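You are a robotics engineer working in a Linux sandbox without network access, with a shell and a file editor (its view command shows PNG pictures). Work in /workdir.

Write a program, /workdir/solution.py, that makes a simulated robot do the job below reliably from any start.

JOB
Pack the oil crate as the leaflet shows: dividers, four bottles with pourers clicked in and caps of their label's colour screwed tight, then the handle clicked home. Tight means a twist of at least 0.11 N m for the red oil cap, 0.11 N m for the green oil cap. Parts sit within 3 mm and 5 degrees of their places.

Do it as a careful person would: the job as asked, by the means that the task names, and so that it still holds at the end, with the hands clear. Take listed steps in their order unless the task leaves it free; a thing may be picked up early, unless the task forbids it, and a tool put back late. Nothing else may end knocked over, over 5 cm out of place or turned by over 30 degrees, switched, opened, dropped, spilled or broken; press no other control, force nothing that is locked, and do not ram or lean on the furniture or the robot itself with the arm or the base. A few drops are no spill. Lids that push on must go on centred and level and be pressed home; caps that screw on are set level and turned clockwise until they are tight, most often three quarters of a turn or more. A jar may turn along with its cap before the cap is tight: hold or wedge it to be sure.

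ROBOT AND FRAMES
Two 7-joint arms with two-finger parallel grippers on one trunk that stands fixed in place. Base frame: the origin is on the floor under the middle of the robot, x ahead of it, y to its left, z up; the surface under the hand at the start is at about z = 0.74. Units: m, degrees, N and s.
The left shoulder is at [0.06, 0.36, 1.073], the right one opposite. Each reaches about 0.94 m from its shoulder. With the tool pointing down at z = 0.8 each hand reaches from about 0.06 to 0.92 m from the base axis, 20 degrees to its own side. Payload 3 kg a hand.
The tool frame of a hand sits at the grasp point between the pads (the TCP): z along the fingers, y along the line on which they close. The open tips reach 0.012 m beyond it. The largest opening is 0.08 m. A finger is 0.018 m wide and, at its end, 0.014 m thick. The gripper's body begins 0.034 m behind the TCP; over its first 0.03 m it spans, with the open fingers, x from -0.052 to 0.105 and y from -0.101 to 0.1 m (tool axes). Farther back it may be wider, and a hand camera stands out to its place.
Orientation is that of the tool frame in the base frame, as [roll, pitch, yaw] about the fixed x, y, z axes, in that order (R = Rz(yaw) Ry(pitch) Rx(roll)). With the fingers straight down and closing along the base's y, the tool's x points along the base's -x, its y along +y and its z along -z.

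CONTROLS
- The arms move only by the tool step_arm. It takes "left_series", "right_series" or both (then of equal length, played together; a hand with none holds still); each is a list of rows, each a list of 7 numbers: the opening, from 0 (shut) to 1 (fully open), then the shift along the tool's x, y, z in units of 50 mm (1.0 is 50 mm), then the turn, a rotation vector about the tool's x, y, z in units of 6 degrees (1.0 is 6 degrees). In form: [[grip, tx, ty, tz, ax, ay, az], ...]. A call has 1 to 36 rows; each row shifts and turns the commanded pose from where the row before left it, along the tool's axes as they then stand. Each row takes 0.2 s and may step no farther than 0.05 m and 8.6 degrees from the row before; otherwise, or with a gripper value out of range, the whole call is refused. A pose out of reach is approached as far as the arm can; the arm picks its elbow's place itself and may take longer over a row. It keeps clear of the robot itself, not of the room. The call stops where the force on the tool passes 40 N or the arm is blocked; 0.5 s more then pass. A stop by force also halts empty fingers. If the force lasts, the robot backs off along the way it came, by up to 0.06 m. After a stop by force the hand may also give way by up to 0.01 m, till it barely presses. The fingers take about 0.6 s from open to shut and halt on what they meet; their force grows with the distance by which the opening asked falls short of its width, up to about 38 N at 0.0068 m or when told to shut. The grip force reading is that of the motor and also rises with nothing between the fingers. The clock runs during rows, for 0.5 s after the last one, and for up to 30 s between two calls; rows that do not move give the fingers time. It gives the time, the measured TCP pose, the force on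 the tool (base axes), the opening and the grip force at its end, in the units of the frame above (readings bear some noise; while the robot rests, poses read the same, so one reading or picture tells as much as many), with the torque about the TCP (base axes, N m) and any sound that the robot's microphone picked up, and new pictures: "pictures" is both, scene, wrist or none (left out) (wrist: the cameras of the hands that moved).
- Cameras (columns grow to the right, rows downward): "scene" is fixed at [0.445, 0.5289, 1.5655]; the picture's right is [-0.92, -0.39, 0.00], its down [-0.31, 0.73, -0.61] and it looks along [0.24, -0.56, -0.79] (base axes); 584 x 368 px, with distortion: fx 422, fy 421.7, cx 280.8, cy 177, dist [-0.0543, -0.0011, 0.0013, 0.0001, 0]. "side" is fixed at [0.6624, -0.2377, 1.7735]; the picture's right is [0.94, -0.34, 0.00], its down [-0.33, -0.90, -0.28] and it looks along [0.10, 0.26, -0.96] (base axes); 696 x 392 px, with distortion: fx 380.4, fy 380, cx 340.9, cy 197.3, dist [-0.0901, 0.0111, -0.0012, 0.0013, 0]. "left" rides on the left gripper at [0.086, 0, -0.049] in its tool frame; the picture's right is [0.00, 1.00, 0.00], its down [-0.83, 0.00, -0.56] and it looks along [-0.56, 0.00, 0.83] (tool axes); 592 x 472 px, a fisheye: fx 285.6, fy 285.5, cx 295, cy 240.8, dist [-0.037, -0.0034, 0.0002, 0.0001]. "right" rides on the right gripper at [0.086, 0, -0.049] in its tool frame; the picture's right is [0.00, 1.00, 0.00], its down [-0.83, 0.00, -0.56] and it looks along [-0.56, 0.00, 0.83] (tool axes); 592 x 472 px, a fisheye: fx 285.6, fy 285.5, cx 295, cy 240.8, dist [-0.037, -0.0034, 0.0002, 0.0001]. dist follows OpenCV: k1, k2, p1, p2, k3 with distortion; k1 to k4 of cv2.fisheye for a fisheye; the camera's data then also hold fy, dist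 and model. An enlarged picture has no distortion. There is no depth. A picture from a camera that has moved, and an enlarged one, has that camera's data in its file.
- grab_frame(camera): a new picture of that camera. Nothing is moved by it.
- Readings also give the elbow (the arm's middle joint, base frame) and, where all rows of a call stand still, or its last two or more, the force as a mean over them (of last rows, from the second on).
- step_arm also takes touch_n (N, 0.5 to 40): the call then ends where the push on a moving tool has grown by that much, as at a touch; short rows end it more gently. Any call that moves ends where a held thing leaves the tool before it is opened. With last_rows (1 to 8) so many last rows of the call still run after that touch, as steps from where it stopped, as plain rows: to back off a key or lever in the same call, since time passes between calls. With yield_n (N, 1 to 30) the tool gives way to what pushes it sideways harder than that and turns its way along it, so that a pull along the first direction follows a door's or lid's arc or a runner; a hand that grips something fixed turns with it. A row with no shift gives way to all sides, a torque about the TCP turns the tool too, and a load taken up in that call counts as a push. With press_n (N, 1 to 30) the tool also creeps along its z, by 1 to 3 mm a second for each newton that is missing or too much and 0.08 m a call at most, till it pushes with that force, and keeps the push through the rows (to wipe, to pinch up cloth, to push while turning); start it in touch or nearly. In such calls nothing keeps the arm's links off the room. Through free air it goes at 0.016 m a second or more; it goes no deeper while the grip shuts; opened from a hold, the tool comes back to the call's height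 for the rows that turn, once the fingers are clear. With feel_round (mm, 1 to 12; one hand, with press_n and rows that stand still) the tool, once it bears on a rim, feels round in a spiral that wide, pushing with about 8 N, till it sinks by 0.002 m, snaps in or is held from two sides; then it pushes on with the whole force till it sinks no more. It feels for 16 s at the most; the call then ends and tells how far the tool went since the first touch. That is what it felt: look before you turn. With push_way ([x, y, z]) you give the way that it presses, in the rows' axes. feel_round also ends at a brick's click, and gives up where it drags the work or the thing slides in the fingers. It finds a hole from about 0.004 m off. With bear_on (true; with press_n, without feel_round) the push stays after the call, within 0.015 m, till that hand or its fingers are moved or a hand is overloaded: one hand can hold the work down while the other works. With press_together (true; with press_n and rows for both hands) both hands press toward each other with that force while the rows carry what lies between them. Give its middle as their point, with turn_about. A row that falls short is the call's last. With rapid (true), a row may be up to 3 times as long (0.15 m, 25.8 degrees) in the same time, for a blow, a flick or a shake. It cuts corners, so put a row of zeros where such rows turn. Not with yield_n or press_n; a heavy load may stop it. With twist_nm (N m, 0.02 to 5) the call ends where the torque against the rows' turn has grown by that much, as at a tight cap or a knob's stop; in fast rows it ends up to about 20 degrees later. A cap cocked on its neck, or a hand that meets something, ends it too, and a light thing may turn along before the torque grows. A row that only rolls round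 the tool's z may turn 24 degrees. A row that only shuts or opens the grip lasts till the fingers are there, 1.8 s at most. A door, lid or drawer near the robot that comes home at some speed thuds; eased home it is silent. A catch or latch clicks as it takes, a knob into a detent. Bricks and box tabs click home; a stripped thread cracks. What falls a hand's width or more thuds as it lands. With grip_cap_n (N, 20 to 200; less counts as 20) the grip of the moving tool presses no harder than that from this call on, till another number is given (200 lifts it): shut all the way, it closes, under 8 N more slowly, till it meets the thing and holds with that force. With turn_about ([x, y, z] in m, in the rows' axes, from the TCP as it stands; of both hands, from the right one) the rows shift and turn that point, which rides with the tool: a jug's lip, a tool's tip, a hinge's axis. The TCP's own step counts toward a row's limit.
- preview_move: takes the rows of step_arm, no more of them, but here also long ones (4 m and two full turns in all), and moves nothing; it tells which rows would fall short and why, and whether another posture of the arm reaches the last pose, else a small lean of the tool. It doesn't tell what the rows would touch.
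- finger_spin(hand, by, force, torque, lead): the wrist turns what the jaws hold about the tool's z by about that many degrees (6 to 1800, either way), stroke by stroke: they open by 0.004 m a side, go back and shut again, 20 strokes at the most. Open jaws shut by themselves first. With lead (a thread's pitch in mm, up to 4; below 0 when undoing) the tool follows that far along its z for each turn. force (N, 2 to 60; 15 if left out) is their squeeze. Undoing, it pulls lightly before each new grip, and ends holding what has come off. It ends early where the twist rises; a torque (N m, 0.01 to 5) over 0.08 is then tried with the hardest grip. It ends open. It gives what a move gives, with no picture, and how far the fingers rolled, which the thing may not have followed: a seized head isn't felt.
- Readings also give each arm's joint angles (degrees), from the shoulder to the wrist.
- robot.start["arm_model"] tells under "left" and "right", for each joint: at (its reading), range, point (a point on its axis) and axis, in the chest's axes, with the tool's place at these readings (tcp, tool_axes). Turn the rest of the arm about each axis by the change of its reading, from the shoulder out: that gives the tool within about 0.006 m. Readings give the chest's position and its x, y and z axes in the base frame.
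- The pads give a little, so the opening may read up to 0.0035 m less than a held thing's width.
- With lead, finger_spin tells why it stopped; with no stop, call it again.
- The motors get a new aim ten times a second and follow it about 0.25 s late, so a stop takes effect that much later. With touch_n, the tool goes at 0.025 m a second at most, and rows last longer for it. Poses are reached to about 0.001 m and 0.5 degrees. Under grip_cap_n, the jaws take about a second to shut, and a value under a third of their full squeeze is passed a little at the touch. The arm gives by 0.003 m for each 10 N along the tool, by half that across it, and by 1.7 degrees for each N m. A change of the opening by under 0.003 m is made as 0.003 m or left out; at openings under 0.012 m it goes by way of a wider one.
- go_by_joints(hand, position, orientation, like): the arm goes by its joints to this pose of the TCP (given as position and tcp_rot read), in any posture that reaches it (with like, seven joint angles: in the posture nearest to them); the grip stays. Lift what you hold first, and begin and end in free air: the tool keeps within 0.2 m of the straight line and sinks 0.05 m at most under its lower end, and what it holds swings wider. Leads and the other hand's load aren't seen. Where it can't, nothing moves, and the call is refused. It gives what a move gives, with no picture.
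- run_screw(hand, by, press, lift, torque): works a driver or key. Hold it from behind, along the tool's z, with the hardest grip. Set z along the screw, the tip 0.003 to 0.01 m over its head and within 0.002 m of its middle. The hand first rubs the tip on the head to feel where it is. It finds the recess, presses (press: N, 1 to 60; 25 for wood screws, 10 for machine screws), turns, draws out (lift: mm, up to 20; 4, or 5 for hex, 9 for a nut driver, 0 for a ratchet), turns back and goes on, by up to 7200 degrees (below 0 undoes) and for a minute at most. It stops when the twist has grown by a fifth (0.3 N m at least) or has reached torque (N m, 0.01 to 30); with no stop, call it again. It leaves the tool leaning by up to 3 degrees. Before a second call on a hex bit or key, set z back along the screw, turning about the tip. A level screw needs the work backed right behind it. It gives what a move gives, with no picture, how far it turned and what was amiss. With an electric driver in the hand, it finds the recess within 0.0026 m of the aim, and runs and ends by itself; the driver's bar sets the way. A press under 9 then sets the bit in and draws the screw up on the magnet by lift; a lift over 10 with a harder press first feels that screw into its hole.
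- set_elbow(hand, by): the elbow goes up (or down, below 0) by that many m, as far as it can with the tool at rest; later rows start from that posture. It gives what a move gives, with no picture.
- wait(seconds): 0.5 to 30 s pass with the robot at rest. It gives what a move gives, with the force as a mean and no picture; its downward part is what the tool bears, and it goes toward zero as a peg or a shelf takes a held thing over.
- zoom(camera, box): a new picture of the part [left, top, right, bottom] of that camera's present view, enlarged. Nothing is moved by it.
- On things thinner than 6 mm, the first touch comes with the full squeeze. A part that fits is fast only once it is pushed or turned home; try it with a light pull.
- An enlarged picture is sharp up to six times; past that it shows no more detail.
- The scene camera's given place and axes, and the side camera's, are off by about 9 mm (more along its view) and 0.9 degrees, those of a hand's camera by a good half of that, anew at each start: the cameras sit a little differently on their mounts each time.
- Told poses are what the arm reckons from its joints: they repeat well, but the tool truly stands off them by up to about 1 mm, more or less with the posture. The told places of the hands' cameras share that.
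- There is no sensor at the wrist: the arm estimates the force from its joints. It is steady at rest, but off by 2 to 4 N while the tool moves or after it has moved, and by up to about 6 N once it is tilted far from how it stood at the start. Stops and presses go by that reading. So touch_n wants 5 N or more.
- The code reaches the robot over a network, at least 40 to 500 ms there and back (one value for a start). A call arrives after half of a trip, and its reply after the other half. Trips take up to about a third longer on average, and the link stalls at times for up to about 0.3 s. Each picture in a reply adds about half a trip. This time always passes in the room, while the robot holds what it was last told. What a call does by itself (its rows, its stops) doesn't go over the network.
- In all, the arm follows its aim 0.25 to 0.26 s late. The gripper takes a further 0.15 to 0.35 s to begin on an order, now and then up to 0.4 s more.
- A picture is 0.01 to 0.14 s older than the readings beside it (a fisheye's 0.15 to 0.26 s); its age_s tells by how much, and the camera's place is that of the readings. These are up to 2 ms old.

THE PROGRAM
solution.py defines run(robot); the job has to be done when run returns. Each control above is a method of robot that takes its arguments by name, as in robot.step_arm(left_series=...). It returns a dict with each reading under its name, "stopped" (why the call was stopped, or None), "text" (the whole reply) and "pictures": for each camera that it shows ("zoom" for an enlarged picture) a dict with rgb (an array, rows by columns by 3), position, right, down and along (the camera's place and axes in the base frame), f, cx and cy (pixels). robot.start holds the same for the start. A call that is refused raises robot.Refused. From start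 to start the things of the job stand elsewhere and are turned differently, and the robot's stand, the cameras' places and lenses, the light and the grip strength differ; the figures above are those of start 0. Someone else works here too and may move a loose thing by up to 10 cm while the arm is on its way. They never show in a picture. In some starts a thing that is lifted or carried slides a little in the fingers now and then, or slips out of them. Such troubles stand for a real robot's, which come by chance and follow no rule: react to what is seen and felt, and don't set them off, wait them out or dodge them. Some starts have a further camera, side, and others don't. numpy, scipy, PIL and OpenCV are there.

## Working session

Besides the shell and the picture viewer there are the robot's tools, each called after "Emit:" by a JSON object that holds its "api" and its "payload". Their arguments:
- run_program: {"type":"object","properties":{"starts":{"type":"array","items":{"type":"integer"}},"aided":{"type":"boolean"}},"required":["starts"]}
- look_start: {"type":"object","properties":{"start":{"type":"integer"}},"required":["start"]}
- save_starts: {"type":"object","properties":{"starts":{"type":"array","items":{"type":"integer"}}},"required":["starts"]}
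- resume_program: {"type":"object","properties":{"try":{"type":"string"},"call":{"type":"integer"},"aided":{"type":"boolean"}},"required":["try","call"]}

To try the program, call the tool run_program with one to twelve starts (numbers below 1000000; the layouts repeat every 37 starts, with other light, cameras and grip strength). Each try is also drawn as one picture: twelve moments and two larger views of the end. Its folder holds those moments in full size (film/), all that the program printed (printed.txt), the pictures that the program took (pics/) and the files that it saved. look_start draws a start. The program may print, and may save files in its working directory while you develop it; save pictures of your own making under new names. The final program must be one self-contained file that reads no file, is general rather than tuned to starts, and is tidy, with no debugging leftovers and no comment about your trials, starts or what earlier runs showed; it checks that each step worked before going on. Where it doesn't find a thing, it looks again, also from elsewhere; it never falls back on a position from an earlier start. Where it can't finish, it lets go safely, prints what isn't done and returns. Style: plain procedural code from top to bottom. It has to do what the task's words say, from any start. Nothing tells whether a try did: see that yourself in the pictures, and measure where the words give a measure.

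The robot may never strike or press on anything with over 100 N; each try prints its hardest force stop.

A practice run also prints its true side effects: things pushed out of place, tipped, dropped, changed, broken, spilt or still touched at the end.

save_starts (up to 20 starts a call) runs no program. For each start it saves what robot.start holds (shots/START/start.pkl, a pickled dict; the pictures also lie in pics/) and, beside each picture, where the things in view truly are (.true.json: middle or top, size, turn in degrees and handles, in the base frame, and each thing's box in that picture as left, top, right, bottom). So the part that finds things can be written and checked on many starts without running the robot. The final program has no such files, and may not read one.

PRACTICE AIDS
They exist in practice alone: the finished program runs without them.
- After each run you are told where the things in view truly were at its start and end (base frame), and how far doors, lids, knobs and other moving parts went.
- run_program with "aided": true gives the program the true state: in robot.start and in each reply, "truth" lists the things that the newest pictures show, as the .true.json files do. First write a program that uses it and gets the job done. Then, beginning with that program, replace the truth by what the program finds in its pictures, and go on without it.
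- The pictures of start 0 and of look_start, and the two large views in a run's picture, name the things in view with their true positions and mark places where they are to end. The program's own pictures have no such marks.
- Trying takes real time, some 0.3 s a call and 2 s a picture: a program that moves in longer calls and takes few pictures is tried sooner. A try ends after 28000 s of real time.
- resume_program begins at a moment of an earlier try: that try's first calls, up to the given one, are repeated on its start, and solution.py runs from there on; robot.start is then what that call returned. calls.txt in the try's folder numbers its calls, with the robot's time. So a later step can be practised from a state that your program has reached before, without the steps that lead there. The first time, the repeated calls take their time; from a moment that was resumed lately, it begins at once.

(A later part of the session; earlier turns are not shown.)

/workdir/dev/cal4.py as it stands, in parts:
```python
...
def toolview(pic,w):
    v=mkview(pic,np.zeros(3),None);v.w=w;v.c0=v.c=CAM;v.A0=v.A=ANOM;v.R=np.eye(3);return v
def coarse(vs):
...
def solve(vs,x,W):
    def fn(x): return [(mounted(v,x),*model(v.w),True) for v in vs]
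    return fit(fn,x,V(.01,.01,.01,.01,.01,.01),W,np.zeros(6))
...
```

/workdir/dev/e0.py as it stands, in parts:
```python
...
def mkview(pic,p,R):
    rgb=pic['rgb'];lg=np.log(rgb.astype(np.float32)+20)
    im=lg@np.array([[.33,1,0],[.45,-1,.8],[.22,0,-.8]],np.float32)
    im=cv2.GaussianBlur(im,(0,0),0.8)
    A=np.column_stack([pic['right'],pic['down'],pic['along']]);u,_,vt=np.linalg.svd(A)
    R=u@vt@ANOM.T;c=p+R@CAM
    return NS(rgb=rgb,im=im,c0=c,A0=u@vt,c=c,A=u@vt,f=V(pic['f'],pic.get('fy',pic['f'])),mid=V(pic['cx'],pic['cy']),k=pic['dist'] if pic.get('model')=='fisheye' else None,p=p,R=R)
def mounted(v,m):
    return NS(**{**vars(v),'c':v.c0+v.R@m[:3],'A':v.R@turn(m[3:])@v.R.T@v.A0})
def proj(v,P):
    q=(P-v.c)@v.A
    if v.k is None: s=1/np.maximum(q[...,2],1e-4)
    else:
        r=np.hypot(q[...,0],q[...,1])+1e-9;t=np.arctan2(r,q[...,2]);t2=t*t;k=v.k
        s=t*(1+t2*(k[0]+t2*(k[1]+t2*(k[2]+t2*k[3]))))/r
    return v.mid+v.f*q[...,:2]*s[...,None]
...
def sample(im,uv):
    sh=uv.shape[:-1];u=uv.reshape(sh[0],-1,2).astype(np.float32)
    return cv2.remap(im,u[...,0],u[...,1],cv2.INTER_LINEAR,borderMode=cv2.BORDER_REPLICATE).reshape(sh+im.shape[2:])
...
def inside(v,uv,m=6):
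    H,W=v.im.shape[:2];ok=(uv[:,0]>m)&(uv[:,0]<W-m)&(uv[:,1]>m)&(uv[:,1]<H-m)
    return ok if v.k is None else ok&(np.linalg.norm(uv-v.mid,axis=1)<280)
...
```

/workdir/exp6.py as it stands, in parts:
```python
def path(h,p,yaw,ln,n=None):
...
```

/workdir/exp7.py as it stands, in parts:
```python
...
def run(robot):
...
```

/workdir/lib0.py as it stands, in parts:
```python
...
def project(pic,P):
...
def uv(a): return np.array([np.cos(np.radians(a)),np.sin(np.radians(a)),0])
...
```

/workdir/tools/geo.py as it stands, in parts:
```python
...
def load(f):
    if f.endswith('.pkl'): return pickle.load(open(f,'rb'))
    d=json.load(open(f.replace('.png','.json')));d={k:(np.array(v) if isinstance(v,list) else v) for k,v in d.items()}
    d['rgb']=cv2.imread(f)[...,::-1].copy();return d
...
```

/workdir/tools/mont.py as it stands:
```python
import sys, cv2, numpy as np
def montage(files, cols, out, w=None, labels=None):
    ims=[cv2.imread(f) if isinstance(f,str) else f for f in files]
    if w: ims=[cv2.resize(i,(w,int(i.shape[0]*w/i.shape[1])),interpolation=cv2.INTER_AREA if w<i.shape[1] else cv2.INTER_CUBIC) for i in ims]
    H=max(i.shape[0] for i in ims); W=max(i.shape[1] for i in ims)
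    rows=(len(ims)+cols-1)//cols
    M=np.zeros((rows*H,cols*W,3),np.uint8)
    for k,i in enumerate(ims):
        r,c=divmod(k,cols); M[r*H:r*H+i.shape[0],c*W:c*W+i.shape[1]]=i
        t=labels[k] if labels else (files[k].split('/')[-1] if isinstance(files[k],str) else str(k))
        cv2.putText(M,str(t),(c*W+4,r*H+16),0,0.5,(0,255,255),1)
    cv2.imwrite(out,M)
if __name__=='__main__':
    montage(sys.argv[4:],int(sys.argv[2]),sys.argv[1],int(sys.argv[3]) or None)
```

View /workdir/view/f.png

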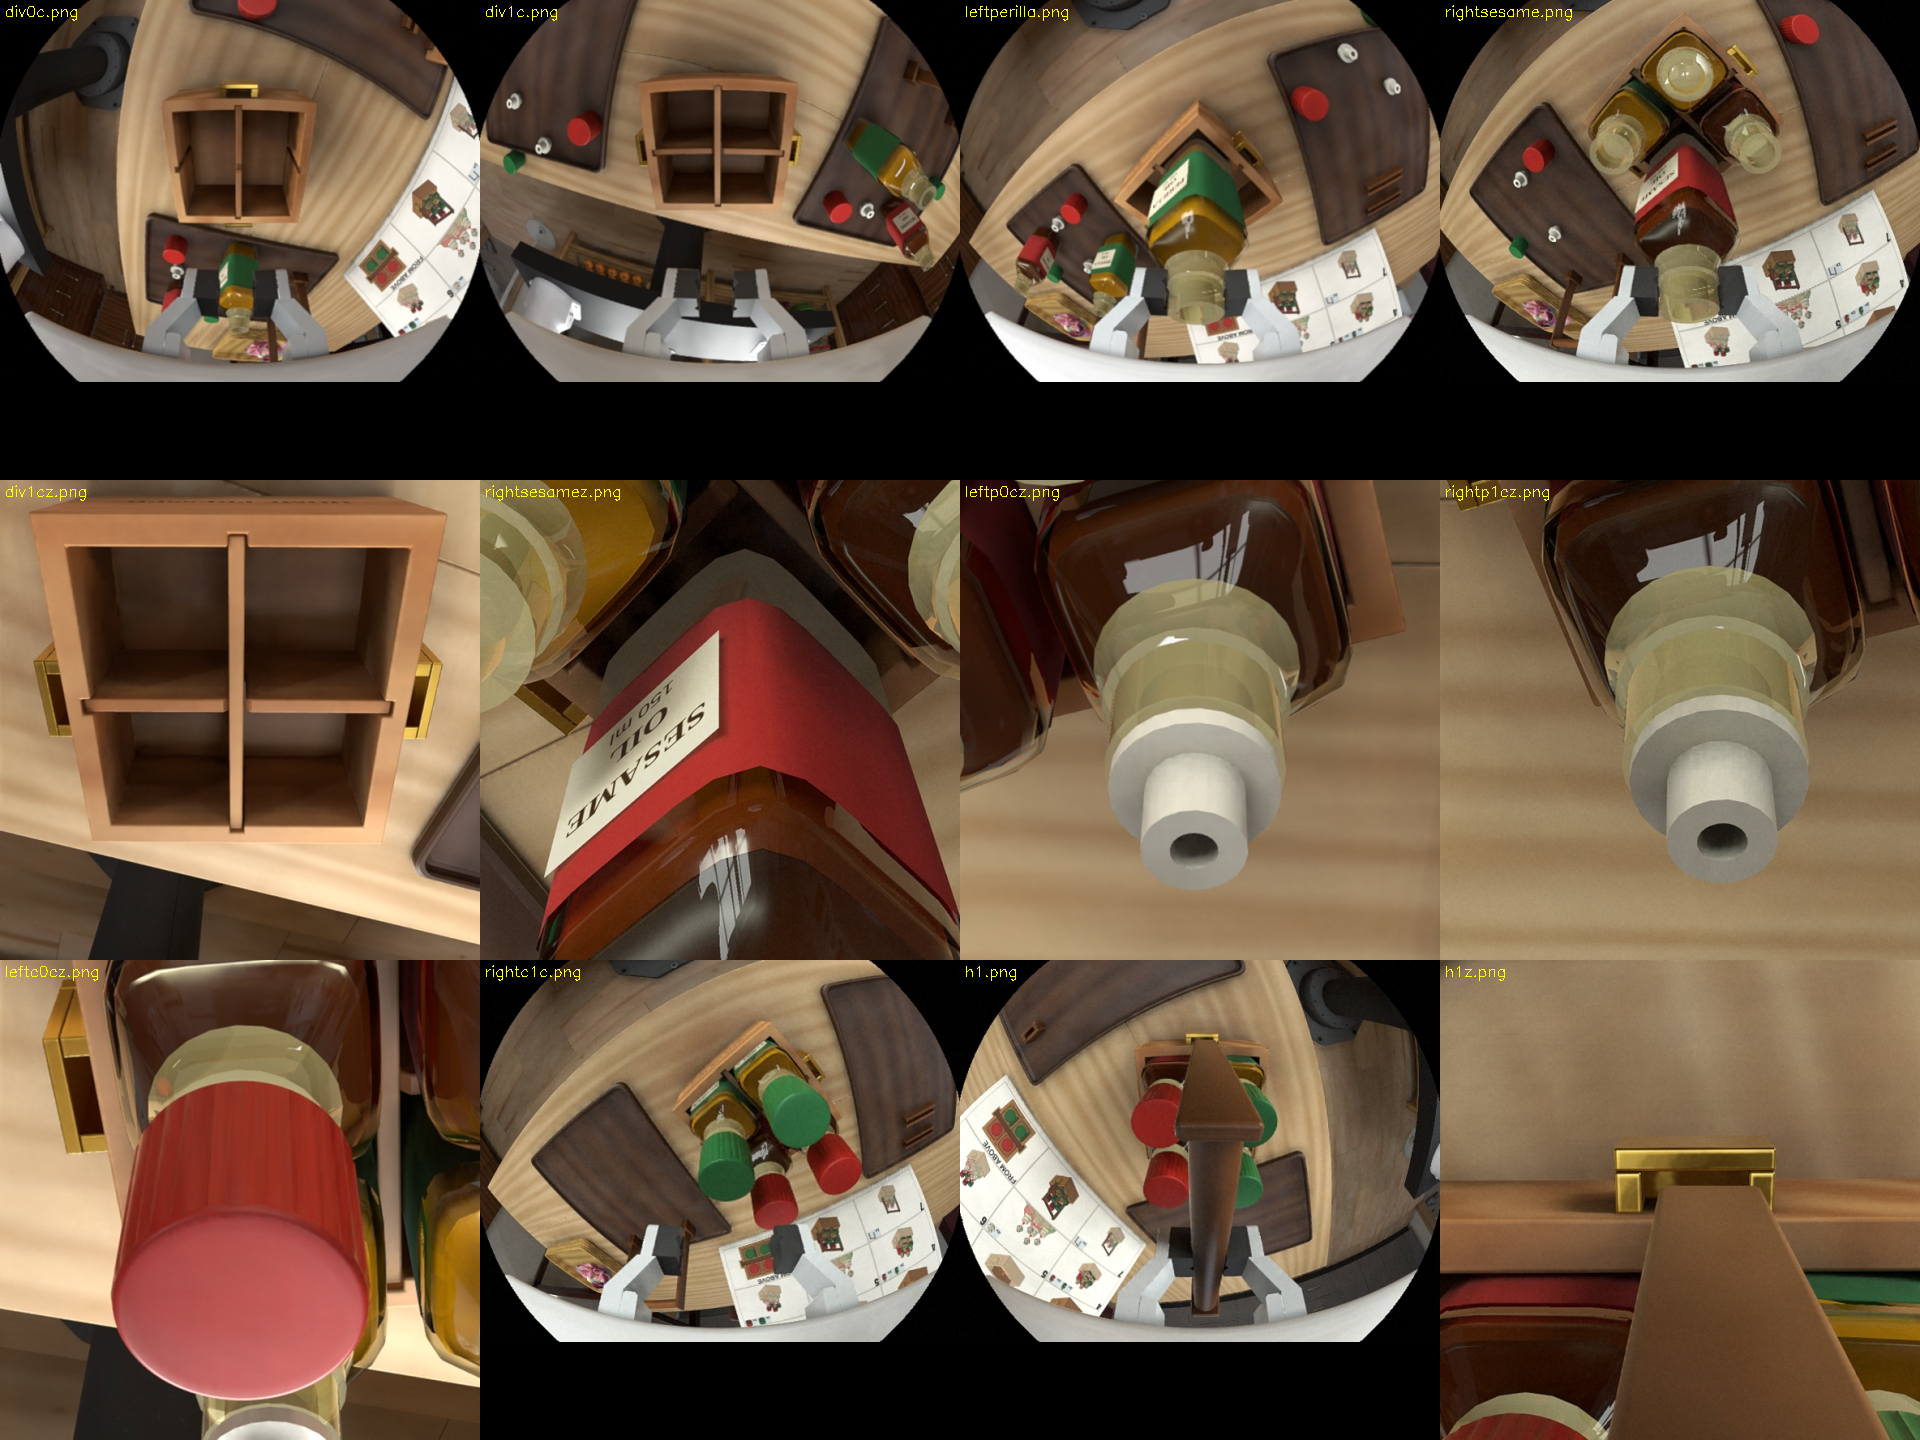

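```bash
cd /workdir/dev; cat > col0.py <<'E'
from e0 import *
import cal4
SS=[0,1,2,3,4,6,7,8,9,10,11,12];MS={}
for s in SS:
    d=pickle.load(open(f'/workdir/runs/014_start{s}/survey.pkl','rb'))
    for h in('left','right'):
        fe=[cal4.toolview(v[1],.08) for v in d['views'] if v[0]==h];m,r=cal4.solve(fe,cal4.coarse(fe),[4,3,2,1.5,1,1]);MS[s,h]=m
        out=[]
        for v in d['views']:
            if v[0]!=h: continue
            w=mounted(mkview(v[1],np.array(v[2]),None),m)
            X,Y=np.meshgrid(np.arange(.58,.9,.005),np.arange(-.5,.45,.005));P=np.stack([X.ravel(),Y.ravel(),X.ravel()*0+.74],1);uv=proj(w,P);ok=inside(w,uv)&(uv[:,1]<300)
            c=sample(w.rgb,uv[ok][:,None])[:,0].astype(float)+1;a=np.log(c[:,0]/c[:,1]);b=np.log(c[:,1]/c[:,2]);k=(a>.0)&(a<.35)&(b>.15)&(b<.65)&(c[:,1]>90)
            out.append('%.2f,%.2f,%d'%(np.median(a[k]),np.median(b[k]),np.median(c[k,1])))
        print(s,h,np.round(m*1e3).astype(int),'q%.2f'%(((abs(r.res)<1)*r.q).sum()/r.ok.sum()),' '.join(out))
pickle.dump(MS,open('ms.pkl','wb'))
E
python3 col0.py
```

```text
0 left [  6  -5 -11   5  -1  -1] q0.75 0.22,0.39,123 0.24,0.39,109 0.23,0.39,133 0.21,0.38,154 0.22,0.39,144
0 right [-2 -2  4  7  3 -6] q0.71 0.14,0.35,130 0.15,0.34,120 0.14,0.35,132 0.13,0.33,142 0.14,0.33,132
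1 left [-2  3 -6 -4  8  2] q0.65 0.18,0.29,149 0.18,0.30,147 0.18,0.29,155 0.18,0.28,185 0.18,0.30,156
1 right [-3  2  2  1 -2  1] q0.72 0.19,0.32,122 0.18,0.30,152 0.20,0.33,136 0.19,0.30,166 0.19,0.31,151
2 left [  3  -5  -7 -10   0   5] q0.73 0.19,0.31,149 0.20,0.32,142 0.20,0.32,140 0.20,0.32,159 0.20,0.32,142
2 right [-5  0 13  7  6 -1] q0.72 0.13,0.28,149 0.14,0.28,162 0.13,0.28,165 0.13,0.28,166 0.13,0.28,151
3 left [ 6 -1 -9 -5  0  4] q0.74 0.25,0.34,102 0.25,0.35,104 0.25,0.34,104 0.24,0.35,116 0.25,0.34,117
3 right [-3  1  1  8  0 -6] q0.73 0.17,0.33,125 0.16,0.33,135 0.17,0.32,123 0.17,0.32,124 0.16,0.31,128
4 left [-1  5  3 -3  2  3] q0.75 0.17,0.32,113 0.17,0.33,130 0.17,0.32,127 0.16,0.32,148 0.17,0.31,126
4 right [ 3  7  0 -2  1  9] q0.73 0.16,0.28,126 0.16,0.28,121 0.15,0.27,120 0.15,0.27,136 0.14,0.25,128
6 left [-4  0  0 -4  6  2] q0.76 0.17,0.30,133 0.18,0.30,104 0.17,0.30,130 0.17,0.31,135 0.17,0.30,144
6 right [-10   2   4  10   8  -6] q0.64 0.15,0.28,133 0.16,0.28,104 0.15,0.30,110 0.15,0.29,130 0.14,0.28,118
7 left [ 1 -3  0  3  9 -4] q0.74 0.18,0.32,136 0.19,0.33,122 0.18,0.32,145 0.18,0.33,147 0.18,0.32,137
7 right [-1  1 -3 -3  5  0] q0.75 0.13,0.31,133 0.12,0.30,152 0.12,0.29,142 0.12,0.28,139 0.12,0.28,150
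8 left [-3  0 15 -5  1  4] q0.73 0.15,0.27,161 0.16,0.27,154 0.15,0.27,169 0.15,0.28,172 0.15,0.28,158
8 right [  2   3  -1   2 -13   1] q0.73 0.13,0.26,147 0.14,0.26,127 0.13,0.26,134 0.14,0.26,146 0.13,0.26,137
9 left [  9  -3 -10   0  -4  -1] q0.76 0.17,0.31,151 0.18,0.32,147 0.18,0.32,150 0.18,0.31,169 0.18,0.32,147
9 right [-1  3  0 -2  2  0] q0.75 0.22,0.35,132 0.20,0.32,160 0.22,0.34,140 0.20,0.32,169 0.21,0.33,149
10 left [-1  1 -7  4  5  1] q0.71 0.15,0.33,112 0.15,0.33,126 0.16,0.33,121 0.15,0.34,133 0.16,0.33,120
10 right [  4   3 -10   2   6  -2] q0.76 0.13,0.31,135 0.13,0.31,135 0.14,0.33,138 0.14,0.33,138 0.14,0.33,123
11 left [-2 -2  2  9  4  1] q0.73 0.16,0.27,165 0.16,0.27,157 0.16,0.28,158 0.16,0.27,193 0.16,0.28,160
11 right [-5  0  2 -2  0 -2] q0.75 0.15,0.29,148 0.15,0.28,155 0.17,0.31,141 0.16,0.29,149 0.16,0.29,171
12 left [-10  -2   3  10  14  -3] q0.60 0.21,0.28,154 0.22,0.30,142 0.21,0.29,162 0.21,0.29,158 0.21,0.30,159
12 right [ 5  5 -7 -4  0  1] q0.56 0.10,0.25,127 0.10,0.22,136 0.10,0.23,151 0.10,0.21,164 0.10,0.22,144
```

```bash
mkdir -p /workdir/src; cd /workdir/src; cat > a_geom.py <<'E'
"""Packs the oil crate: dividers, bottles, pourers, caps, then the handle.

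The hand cameras are calibrated on the fingers and the crate. Parts are found by
colour in several views and measured by fitting their edges, before each grip and
again in the hand. Each step is checked by depth, force and sight. Units: m, degrees.
"""
from types import SimpleNamespace

import cv2
import numpy as np
from scipy.spatial.transform import Rotation

HANDS = ("left", "right")
SHOULDER = {"left": np.array([0.06, 0.36, 1.073]), "right": np.array([0.06, -0.36, 1.073])}
TABLE = 0.74
TRAY = TABLE + 0.005
UP = np.array([0.0, 0.0, 1.0])

# All that the program knows while it runs; run() fills it.
world = SimpleNamespace()


# ---------------------------------------------------------------- poses

def vec(*values):
    return np.array(values, float)


def heading(yaw):
    return vec(np.cos(np.radians(yaw)), np.sin(np.radians(yaw)), 0)


def bearing(v):
    return np.degrees(np.arctan2(v[1], v[0]))


def wrap(angle, period=360):
    return (angle + period / 2) % period - period / 2


def frame(place=(0, 0, 0), turn=(0, 0, 0)):
    """A 4 x 4 pose from a place and a rotation vector in degrees."""
    pose = np.eye(4)
    pose[:3, :3] = Rotation.from_rotvec(np.radians(turn)).as_matrix()
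    pose[:3, 3] = place
    return pose


def upright(x, y, z, yaw=0.0):
    return frame((x, y, z), (0, 0, yaw))


def inverse(pose):
    return np.linalg.inv(pose)


def apply(pose, points):
    return np.asarray(points) @ pose[:3, :3].T + pose[:3, 3]


def shifted(pose, by):
    return frame(by) @ pose


def turn_of(pose):
    return np.degrees(Rotation.from_matrix(pose[:3, :3]).as_rotvec())


def tilt_of(pose):
    return np.degrees(np.arccos(np.clip(pose[2, 2], -1, 1)))


def yaw_of(pose):
    return bearing(pose[:3, 0])


def apart(a, b):
    """Level distance between the places of two poses."""
    return np.linalg.norm(a[:2, 3] - b[:2, 3])


def grid(*axes):
    return np.stack(np.meshgrid(*axes, indexing="ij"), -1).reshape(-1, len(axes))


def span(half, step):
    count = round(half / step)
    return np.arange(-count, count + 1) * step


# ---------------------------------------------------------------- shapes of the parts

def prism(outline, low, high, tint, pose=np.eye(4), smooth=False):
    """A convex solid: an outline in mm, counter-clockwise, drawn out along z."""
    outline, low, high = np.array(outline) / 1000, low / 1000, high / 1000
    count = len(outline)
    sides = np.roll(outline, -1, axis=0) - outline
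    normals = np.c_[sides[:, 1], -sides[:, 0], np.zeros(count)]
    normals = np.vstack([normals / np.linalg.norm(normals, axis=1)[:, None], -UP, UP]) @ pose[:3, :3].T
    foot = apply(pose, np.c_[outline, np.full(count, low)])
    top = apply(pose, np.c_[outline, np.full(count, high)])
    edges = []
    for i in range(count):
        j = (i + 1) % count
        edges += [(foot[i], foot[j], normals[i], normals[-2], False),
                  (top[i], top[j], normals[i], normals[-1], False),
                  (foot[j], top[j], normals[i], normals[j], smooth)]
    offsets = (normals * np.vstack([foot, foot[:1], top[:1]])).sum(1)
    return SimpleNamespace(normals=normals, offsets=offsets, edges=edges, tint=tint, corners=np.vstack([foot, top]))


def block(xs, ys, zs, tint=None, pose=np.eye(4)):
    (x0, x1), (y0, y1) = sorted(xs), sorted(ys)
    return prism([(x0, y0), (x1, y0), (x1, y1), (x0, y1)], *sorted(zs), tint, pose)


def drum(radius, low, high, tint, pose=np.eye(4)):
    return prism([radius * heading(a)[:2] for a in np.arange(0, 360, 15)], low, high, tint, pose, True)


def rounded(half, radius, low, high, tint):
    outline = [(half - radius) * 2 ** 0.5 * heading(45 + k)[:2] + radius * heading(k + a)[:2]
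               for k in (0, 90, 180, 270) for a in (0, 30, 60, 90)]
    return prism(outline, low, high, tint, smooth=True)


def depth_in(solid, points):
    return (solid.offsets - points @ solid.normals.T).min(-1)


def shape(solids, step):
    """Samples the edges of some solids, and fills them with points; solids without a tint show no edge."""
    rows, tints = [], []
    for solid in solids:
        for a, b, first, second, smooth in solid.edges if solid.tint else ():
            length = np.linalg.norm(b - a)
            count = max(1, round(length / step), min(3, int(length / 0.0016)) * (len(solid.edges) == 12))
            points = a + ((np.arange(count) + 0.5) / count)[:, None] * (b - a)
            for other in solids:
                if other is not solid and other.tint:
                    points = points[depth_in(other, points) < -1e-5]
            rows += [np.r_[point, (b - a) / length, first, second, smooth] for point in points]
            tints += [solid.tint] * len(points)
    rows = np.array(rows)
    corners = np.vstack([solid.corners for solid in solids])
    low, high = corners.min(0), corners.max(0)
    cloud = grid(*[np.linspace(a + 1e-4, b - 1e-4, int((b - a) / 0.009) + 2) for a, b in zip(low, high)])
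    cloud = cloud[np.any([depth_in(solid, cloud) > 0 for solid in solids], axis=0)]
    return SimpleNamespace(solids=solids, points=rows[:, :3], tangents=rows[:, 3:6], faces=(rows[:, 6:9], rows[:, 9:12]),
                           smooth=rows[:, 12] > 0, tints=np.array(tints), low=low, high=high,
                           cloud=np.vstack([cloud, corners]))


def crate_shape():
    """The sockets lie on its x axis."""
    solids = [block((-52, 52), (-52, 52), (0, 8))]
    for k in range(4):
        side = upright(0, 0, 0, 90 * k)
        solids += [block((51.2, 60), (3.1, 60), (0, 66), "pine", side), block((51.2, 60), (-51.2, -3.1), (0, 66), "pine", side),
                   block((54.9, 60), (-3.1, 3.1), (0, 66), "pine", side)]
        if k % 2 == 0:
            solids += [block((67.5, 70.5), (-13, 13), (30, 60), "brass", side), block((60, 67.5), (10, 13), (30, 60), "brass", side),
                       block((60, 67.5), (-13, -10), (30, 60), "brass", side)]
    return shape(solids, 0.005)


def divider_shape(slot_up):
    web = (0, 28) if slot_up else (28, 56)
    return shape([block((3, 54), (-2.5, 2.5), (0, 56), "pine"), block((-54, -3), (-2.5, 2.5), (0, 56), "pine"),
                  block((-3, 3), (-2.5, 2.5), web, "pine")], 0.004)


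def bottle_shape(colour):
    """The white labels face along its y axis."""
    return shape([rounded(23, 7, 0, 90, None), drum(15, 90, 112, None), drum(13, 112, 128, "glass"), rounded(23.5, 7, 22, 70, colour),
                  block((-16, 16), (23.55, 23.8), (30, 62), "white"), block((-16, 16), (-23.55, -23.8), (30, 62), "white")], 0.004)


def handle_shape():
    bar = frame((0, 0, 0.15), (0, 90, 0))
    return shape([block((60.5, 66), (-9, 9), (0, 160), "walnut"), block((-66, -60.5), (-9, 9), (0, 160), "walnut"),
                  drum(6.5, -60.5, 60.5, "walnut", bar)], 0.005)


SHAPES = {
    "crate": crate_shape(),
    "lower divider": divider_shape(True),
    "upper divider": divider_shape(False),
    "red bottle": bottle_shape("red"),
    "green bottle": bottle_shape("green"),
    "pourer": shape([drum(8.5, 0, 9, "white"), drum(11, 9, 11.5, "white"), drum(6, 11.5, 23, "white"), drum(2.7, 23.02, 23.04, "bore")], 0.003),
    "red cap": shape([drum(16, 0, 30, "red")], 0.004),
    "green cap": shape([drum(16, 0, 30, "green")], 0.004),
    "handle": handle_shape(),
}
E
cd /workdir; cat > /tmp/v.py <<'E'
import sys; sys.path.insert(0,'tools')
from geo import *
ims=[]
for s in [6,10]:
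    d=pickle.load(open(f'runs/014_start{s}/survey.pkl','rb'))
    t=[t for t in d['truth'] if 'pourer' in t['name'] and t['tilt']>20][0];print(t)
    for v in d['views']:
        if v[0]=='left':
            u=project(v[1],t['centre'])[0].astype(int)
            c=cv2.getRectSubPix(v[1]['rgb'][...,::-1].copy(),(60,60),(float(u[0]),float(u[1])));ims.append(c)
montage(ims,5,'view/f.png',240)
E
python3 /tmp/v.py; python3 -c "
import time;t=time.time()
exec(open('src/a_geom.py').read());print(time.time()-t,{k:(len(v.points),len(v.cloud)) for k,v in SHAPES.items()})"
```

```text
{'name': 'oil pourer', 'centre': [0.537, -0.022, 0.75], 'size': [0.022, 0.022, 0.023], 'yaw': -138.0, 'tilt': 112, 'foot_top_z': [0.733, 0.767]}
{'name': 'oil pourer', 'centre': [0.531, 0.145, 0.75], 'size': [0.022, 0.022, 0.023], 'yaw': -95.0, 'tilt': 112, 'foot_top_z': [0.733, 0.767]}
0.5410470962524414 {'crate': (676, 929), 'lower divider': (218, 248), 'upper divider': (218, 248), 'red bottle': (560, 596), 'green bottle': (560, 596), 'pourer': (360, 208), 'red cap': (240, 113), 'green cap': (240, 113), 'handle': (888, 244)}
```

View /workdir/view/f.png

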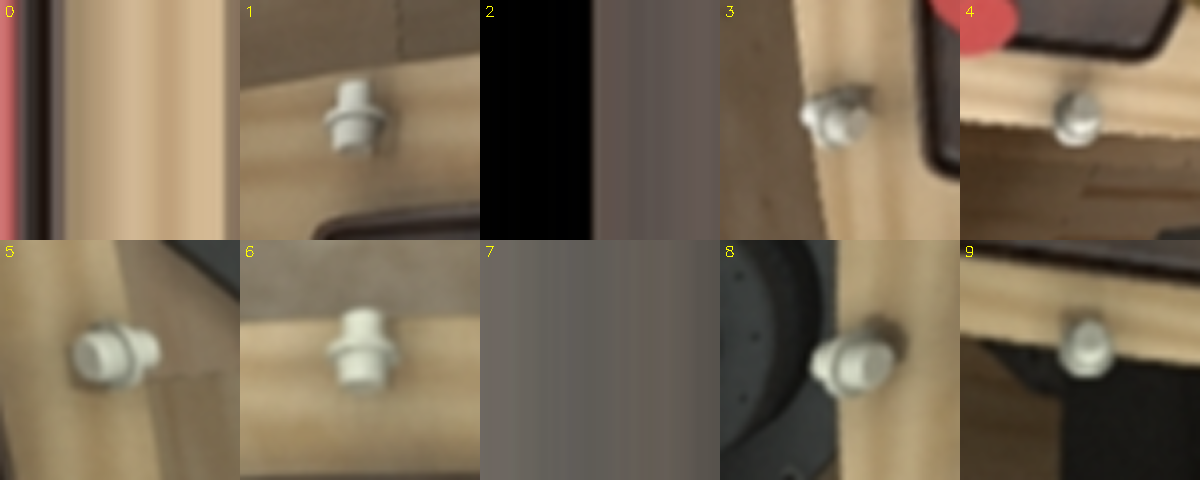

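```bash
cd /workdir/src; cat > b_view.py <<'E'


# ---------------------------------------------------------------- pictures

NOMINAL_MOUNT = frame((0.086, 0, -0.049), (0, -34.2, 0)) @ frame(turn=(0, 0, 90))

# Straight edges of one finger in the tool's axes, from its pad's face, in mm.
FINGER_EDGES = np.array([
    [9.16, 9.4, 6.41, 9.29, 9.35, -2.83], [5.43, 8.07, -6.46, -4.68, 8.04, -6.53], [-8.2, 6.41, -6.3, -8.2, 1.87, -6.2],
    [8.55, 11.28, 9.56, 8.55, 2.15, 9.56], [9.19, 14.31, 6.6, 9.3, 14.3, -1.83], [9.84, 16.43, -8.41, 10.83, 22.9, -19.71],
    [11.02, 25.12, -25.31, 11.1, 25.09, -31.1], [-8.18, 9.37, -9.53, -9.32, 14.47, -17.98]]) / 1000
PALM_EDGE = np.array([[14.8, -60, -35.1, 14.8, 60, -35.1]]) / 1000


def make_view(hand, picture, place, width):
    """A picture as logarithmic brightness and two hues, with the pose of the tool that took it."""
    axes = np.column_stack([picture["right"], picture["down"], picture["along"]])
    tool = frame(place)
    tool[:3, :3] = Rotation.from_matrix(axes @ NOMINAL_MOUNT[:3, :3].T).as_matrix()
    mix = np.array([[0.33, 1, 0], [0.45, -1, 1], [0.22, 0, -1]], np.float32)
    image = cv2.GaussianBlur(np.log(picture["rgb"].astype(np.float32) + 20) @ mix, (0, 0), 0.8)
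    return SimpleNamespace(hand=hand, image=image, tool=tool, width=width, maps={}, rgb=picture["rgb"],
                           focal=vec(picture["f"], picture.get("fy", picture["f"])), middle=vec(picture["cx"], picture["cy"]),
                           lens=picture["dist"] if picture.get("model") == "fisheye" else None)


def camera_of(view):
    return view.tool @ world.mount[view.hand]


def pixels(view, points):
    """Where points given in the camera's axes show in its picture."""
    if view.lens is None:
        scale = 1 / np.maximum(points[..., 2], 1e-4)
    else:
        radius = np.hypot(points[..., 0], points[..., 1]) + 1e-9
        angle = np.arctan2(radius, points[..., 2])
        scale = angle * np.polyval([*view.lens[3::-1], 1], angle * angle) / radius
    return view.middle + view.focal * points[..., :2] * scale[..., None]


def project(view, points):
    return pixels(view, apply(inverse(camera_of(view)), points))


def in_picture(view, spots):
    rows, columns = view.image.shape[:2]
    inside = (spots.min(-1) > 5) & (spots[..., 0] < columns - 6) & (spots[..., 1] < rows - 6)
    return inside if view.lens is None else inside & (np.linalg.norm(spots - view.middle, axis=-1) < 282)


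def sample(image, spots):
    flat = spots.reshape(-1, 2).astype(np.float32)
    padded = np.vstack([flat, np.zeros((-len(flat) % 512, 2), np.float32)]).reshape(-1, 512, 2)
    values = cv2.remap(image, padded, None, cv2.INTER_LINEAR, borderMode=cv2.BORDER_REPLICATE)
    return values.reshape(-1, *image.shape[2:])[:len(flat)].reshape(spots.shape[:-1] + image.shape[2:])


def hidden(eye, points, solids):
    """Which points lie behind one of the solids, seen from the eye."""
    rays = points - eye
    reach = 1 - 0.0006 / np.linalg.norm(rays, axis=1)
    behind = np.zeros(len(points), bool)
    for solid in solids:
        room, speed = solid.offsets - 5e-5 - solid.normals @ eye, rays @ solid.normals.T
        steps = room / np.where(abs(speed) < 1e-12, 1e-12, speed)
        enter = np.where(speed <= -1e-12, steps, 0).max(1)
        behind |= enter < np.minimum(np.where(speed > -1e-12, steps, 1).min(1), reach)
    return behind


def hand_solids(width):
    half = 500 * width
    solids = [block((-34, 22), (-105, 105), (-130, -33))]
    for side in (1, -1):
        solids += [block((-10, 10), (side * half, side * (half + 16)), (-8, 11)),
                   block((-12, 12), (side * (half + 7), side * (half + 27)), (-34, -8))]
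    return solids


def behind_hand(view, points):
    return hidden(world.mount[view.hand][:3, 3], apply(inverse(view.tool), points), hand_solids(view.width))
E
cd ../dev; cat > base.py <<'E'
import sys,pickle,time,glob
sys.path.insert(0,'/workdir/tools')
from mont import montage
for f in sorted(glob.glob('/workdir/src/[a-e]_*.py')): exec(compile(open(f).read(),f,'exec'))
np.set_printoptions(linewidth=200,suppress=True,precision=3)
SS=[0,1,2,3,4,6,7,8,9,10,11,12]
def kind_of(t):
    n=t['name']
    if 'divider' in n: return 'lower divider' if t['tilt']<90 else 'upper divider'
    return {'oil gift crate':'crate','sesame oil bottle':'red bottle','perilla oil bottle':'green bottle','oil pourer':'pourer','red oil cap':'red cap','green oil cap':'green cap','crate handle':'handle'}[n]
def true_things(T):
    out={}
    for t in T:
        k=kind_of(t);out[k,tuple(t['centre'])]=SimpleNamespace(kind=k,pose=upright(*t['centre'][:2],t['foot_top_z'][0],t['yaw']),tilt=t['tilt']%180,centre=np.array(t['centre']),state='loose')
    return list(out.values())
def survey_set(s):
    d=pickle.load(open(f'/workdir/runs/014_start{s}/survey.pkl','rb'))
    return [make_view(v[0],v[1],v[2],.08) for v in d['views']],true_things(d['truth'][-16:] if 0 else d['truth']),d
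def bgr(v,g=.8): return (255*(v.rgb[...,::-1]/255.)**g).astype(np.uint8).copy()
def dots(im,uv,col=(255,0,255),r=14):
    for u in uv:
        if abs(u).max()<2000: cv2.circle(im,(int(u[0]*16),int(u[1]*16)),r,col,-1,cv2.LINE_AA,4)
    return im
E
cat > col1.py <<'E'
from base import *
MS=pickle.load(open('ms.pkl','rb'));C={}
for s in SS:
    views,T,d=survey_set(s);world.mount={}
    for h in HANDS:
        m=MS[s,h];M=frame(turn=np.degrees(m[3:]))@NOMINAL_MOUNT;M[:3,3]=NOMINAL_MOUNT[:3,3]+m[:3];world.mount[h]=M
    ref={}
    G=np.c_[grid(np.arange(.58,.9,.01),np.arange(-.5,.45,.01)),np.full(32*95+95,.74)[:len(grid(np.arange(.58,.9,.01),np.arange(-.5,.45,.01)))]]
    for h in HANDS:
        c=np.vstack([sample(v.image,project(v,G))[in_picture(v,project(v,G))&~behind_hand(v,G)] for v in views if v.hand==h]);k=(c[:,0]>4.65)&(c[:,2]>.12)&(c[:,2]<.5)&(c[:,1]>0)&(c[:,1]<.3);ref[h]=np.median(c[k],0)
        C.setdefault('table',[]).append(c[k]-ref[h]);C.setdefault('tray',[]).append(c[c[:,0]<4.5]-ref[h]);C.setdefault('ref',[]).append(ref[h][None])
    for v in views:
        eye=camera_of(v)[:3,3]
        for t in T:
            if t.tilt>5 or np.linalg.norm(t.centre-eye)>.45: continue
            pts={'crate':{'crate':[(a,b,.066) for a in(-.0556,.0556) for b in(-.04,-.02,.02,.04)],'crate side':[(a,b,z) for a in(-.0601,.0601) for b in(-.04,.04) for z in(.02,.05)],'crate in':[(a,b,.0082) for a in(-.02,.02) for b in(-.02,.02)],'brass':[(.0706,0,.05),(-.0706,0,.05),(.069,0,.0601),(-.069,0,.0601)]},
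              'lower divider':{'div':[(a,b,.04) for a in(-.04,-.02,.02,.04) for b in(-.0026,.0026)]},'red bottle':{'red band':[(a,0,.046) for a in(-.0236,.0236)],'label':[(.0,a,.033) for a in(-.024,.024)],'red oil':[(a,0,.08) for a in(-.0236,.0236)],'neck':[(0,0,.1281)]},
              'green bottle':{'green band':[(a,0,.046) for a in(-.0236,.0236)],'yellow oil':[(a,0,.08) for a in(-.0236,.0236)]},'pourer':{'pourer':[(.0085*np.cos(a),.0085*np.sin(a),.0116) for a in range(6)]},'red cap':{'red cap':[(0,0,.0301),(.0161,0,.015),(-.0161,0,.015)]},'green cap':{'green cap':[(0,0,.0301),(.0161,0,.015),(-.0161,0,.015)]},
              'handle':{'bar':[(a,0,.1566) for a in(-.04,0,.04)],'post':[(a,0,z) for a in(-.0661,.0661,.0604,-.0604) for z in(.05,.1)]}}.get(t.kind,{})
            for n,p in pts.items():
                P=apply(t.pose,p);u=project(v,P);ok=in_picture(v,u)&~behind_hand(v,P)
                for o in T: ok&=~hidden(apply(inverse(o.pose),eye),apply(inverse(o.pose),P),SHAPES[o.kind].solids)
                C.setdefault(n,[]).append((sample(v.image,u)-ref[v.hand])[ok])
for n,c in C.items():
    c=np.vstack(c);print('%-11s'%n,len(c),*[np.round(np.percentile(c[:,i],[3,15,50,85,97]),2) for i in range(3)])
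E
python3 col1.py
```

```text
table       110800 [-0.34 -0.18  0.    0.16  0.25] [-0.07 -0.02  0.    0.03  0.12] [-0.08 -0.03  0.    0.04  0.11]
tray        106064 [-1.23 -1.01 -0.79 -0.62 -0.5 ] [-0.53 -0.03  0.04  0.2   0.53] [-0.21 -0.17 -0.11  0.15  0.29]
ref         24 [4.88 4.96 5.05 5.15 5.19] [0.1  0.12 0.15 0.18 0.2 ] [0.21 0.24 0.26 0.28 0.3 ]
crate       455 [-0.14  0.01  0.12  0.2   0.25] [0.06 0.08 0.1  0.13 0.14] [0.04 0.06 0.08 0.1  0.13]
crate side  184 [-0.86 -0.7  -0.46 -0.22  0.03] [0.06 0.14 0.18 0.21 0.23] [0.04 0.11 0.15 0.19 0.23]
crate in    157 [-0.37 -0.24 -0.12 -0.01  0.08] [0.09 0.11 0.15 0.17 0.19] [0.02 0.04 0.07 0.1  0.12]
brass       154 [-0.75 -0.52 -0.25 -0.    0.22] [-0.04  0.01  0.06  0.16  0.2 ] [0.04 0.11 0.27 0.46 0.68]
div         185 [-1.02 -0.83 -0.62 -0.26 -0.15] [0.06 0.11 0.13 0.17 0.2 ] [-0.08  0.04  0.1   0.12  0.14]
red band    82 [-1.27 -1.11 -0.91 -0.78 -0.59] [0.09 0.4  0.67 0.78 0.82] [-0.21 -0.19 -0.16 -0.12 -0.07]
label       85 [-1.23 -1.08 -0.79 -0.52 -0.33] [-0.01  0.06  0.34  0.65  0.74] [-0.18 -0.15 -0.12 -0.08 -0.05]
red oil     94 [-1.38 -1.23 -1.04 -0.75 -0.59] [-0.03  0.08  0.48  0.62  0.65] [-0.15 -0.1  -0.04  0.04  0.13]
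neck        97 [-0.48 -0.26 -0.12  0.04  0.19] [-0.11 -0.1  -0.09 -0.05 -0.02] [-0.01  0.01  0.05  0.11  0.16]
green band  103 [-1.34 -1.17 -0.93 -0.69 -0.42] [-0.73 -0.68 -0.55 -0.25 -0.09] [-0.1   0.02  0.13  0.16  0.2 ]
yellow oil  107 [-1.29 -1.09 -0.88 -0.62 -0.4 ] [-0.39 -0.27 -0.07  0.03  0.09] [-0.06  0.06  0.27  0.48  0.7 ]
pourer      772 [-0.24 -0.05  0.14  0.34  0.45] [-0.16 -0.15 -0.14 -0.13 -0.11] [-0.22 -0.2  -0.19 -0.17 -0.16]
red cap     182 [-1.35 -1.16 -0.47 -0.13  0.05] [0.13 0.36 0.62 0.79 0.87] [-0.25 -0.23 -0.19 -0.1  -0.02]
green cap   153 [-1.34 -1.09 -0.68 -0.41 -0.21] [-0.81 -0.75 -0.61 -0.31 -0.06] [-0.05  0.03  0.15  0.19  0.22]
bar         159 [-0.79 -0.62 -0.37 -0.19 -0.09] [0.01 0.06 0.12 0.16 0.19] [-0.15 -0.1  -0.04  0.01  0.06]
post        197 [-1.36 -1.21 -0.93 -0.46  0.  ] [-0.01  0.03  0.15  0.24  0.27] [-0.14 -0.04  0.06  0.14  0.22]
```

```bash
cd /workdir/src; cat > c_fit.py <<'E'


def ramp(values, zero, one):
    return np.clip((values - zero) / (one - zero), 0, 1)


def tint_map(view, tint):
    """How much each pixel looks like a material, judged against the wood of the table."""
    if tint not in view.maps:
        light, red, yellow = np.moveaxis(view.image - world.wood[view.hand], 2, 0)
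        if tint == "red":
            likeness = ramp(red, 0.2, 0.4) * ramp(yellow - 0.3 * red, -0.14, -0.24)
        elif tint == "green":
            likeness = ramp(red, -0.2, -0.36)
        elif tint == "white":
            likeness = ramp(red, -0.05, -0.1) * ramp(red, -0.3, -0.22) * ramp(yellow, -0.07, -0.13) * ramp(light, -0.7, -0.45)
        elif tint == "pine":
            likeness = ramp(red, 0.035, 0.075) * ramp(red, 0.38, 0.3) * ramp(yellow, -0.04, 0.02) * ramp(yellow, 0.34, 0.26)
        elif tint == "walnut":
            likeness = ramp(red + 0.4 * yellow, 0.03, 0.08) * ramp(red, 0.42, 0.32) * ramp(light, 0.0, -0.2) * ramp(yellow, 0.34, 0.26)
        elif tint == "glass":
            likeness = ramp(red, -0.02, -0.06) * ramp(red, -0.26, -0.18) * ramp(yellow, -0.1, -0.04) * ramp(light, -0.9, -0.6)
        elif tint == "table":
            likeness = ramp(abs(red), 0.1, 0.06) * ramp(abs(yellow - 0.01), 0.12, 0.07) * ramp(light, -0.6, -0.4)
        else:
            likeness = np.ones_like(light)
        view.maps[tint] = likeness.astype(np.float32)
    return view.maps[tint]
E
cd ../dev; cat >> base.py <<'E'
def quick_setup(s,views):
    MS=pickle.load(open('/workdir/dev/ms.pkl','rb'));world.mount={};world.wood={}
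    G=grid(np.arange(.58,.9,.01),np.arange(-.5,.45,.01),[.74])
    for h in HANDS:
        m=MS[s,h];M=frame(turn=np.degrees(m[3:]))@NOMINAL_MOUNT;M[:3,3]=NOMINAL_MOUNT[:3,3]+m[:3];world.mount[h]=M
        c=np.vstack([sample(v.image,project(v,G))[in_picture(v,project(v,G))&~behind_hand(v,G)] for v in views if v.hand==h]);k=(c[:,0]>4.65)&(c[:,2]>.12)&(c[:,2]<.5)&(c[:,1]>0)&(c[:,1]<.3);world.wood[h]=np.median(c[k],0)
E
cat > /tmp/v.py <<'E'
import sys;sys.path.insert(0,'/workdir/dev')
from base import *
ims=[]
for s,i in[(3,4),(12,5),(6,8),(0,9)]:
    views,T,d=survey_set(s);quick_setup(s,views);v=views[i]
    ims.append(bgr(v)[:330])
    for ts in(['white','green','red'],['glass','walnut','pine']):
        ims.append((np.dstack([tint_map(v,t) for t in ts])*255).astype(np.uint8)[:330])
montage(ims,3,'/workdir/view/f.png')
E
python3 /tmp/v.py
```

```text
(no output)
```

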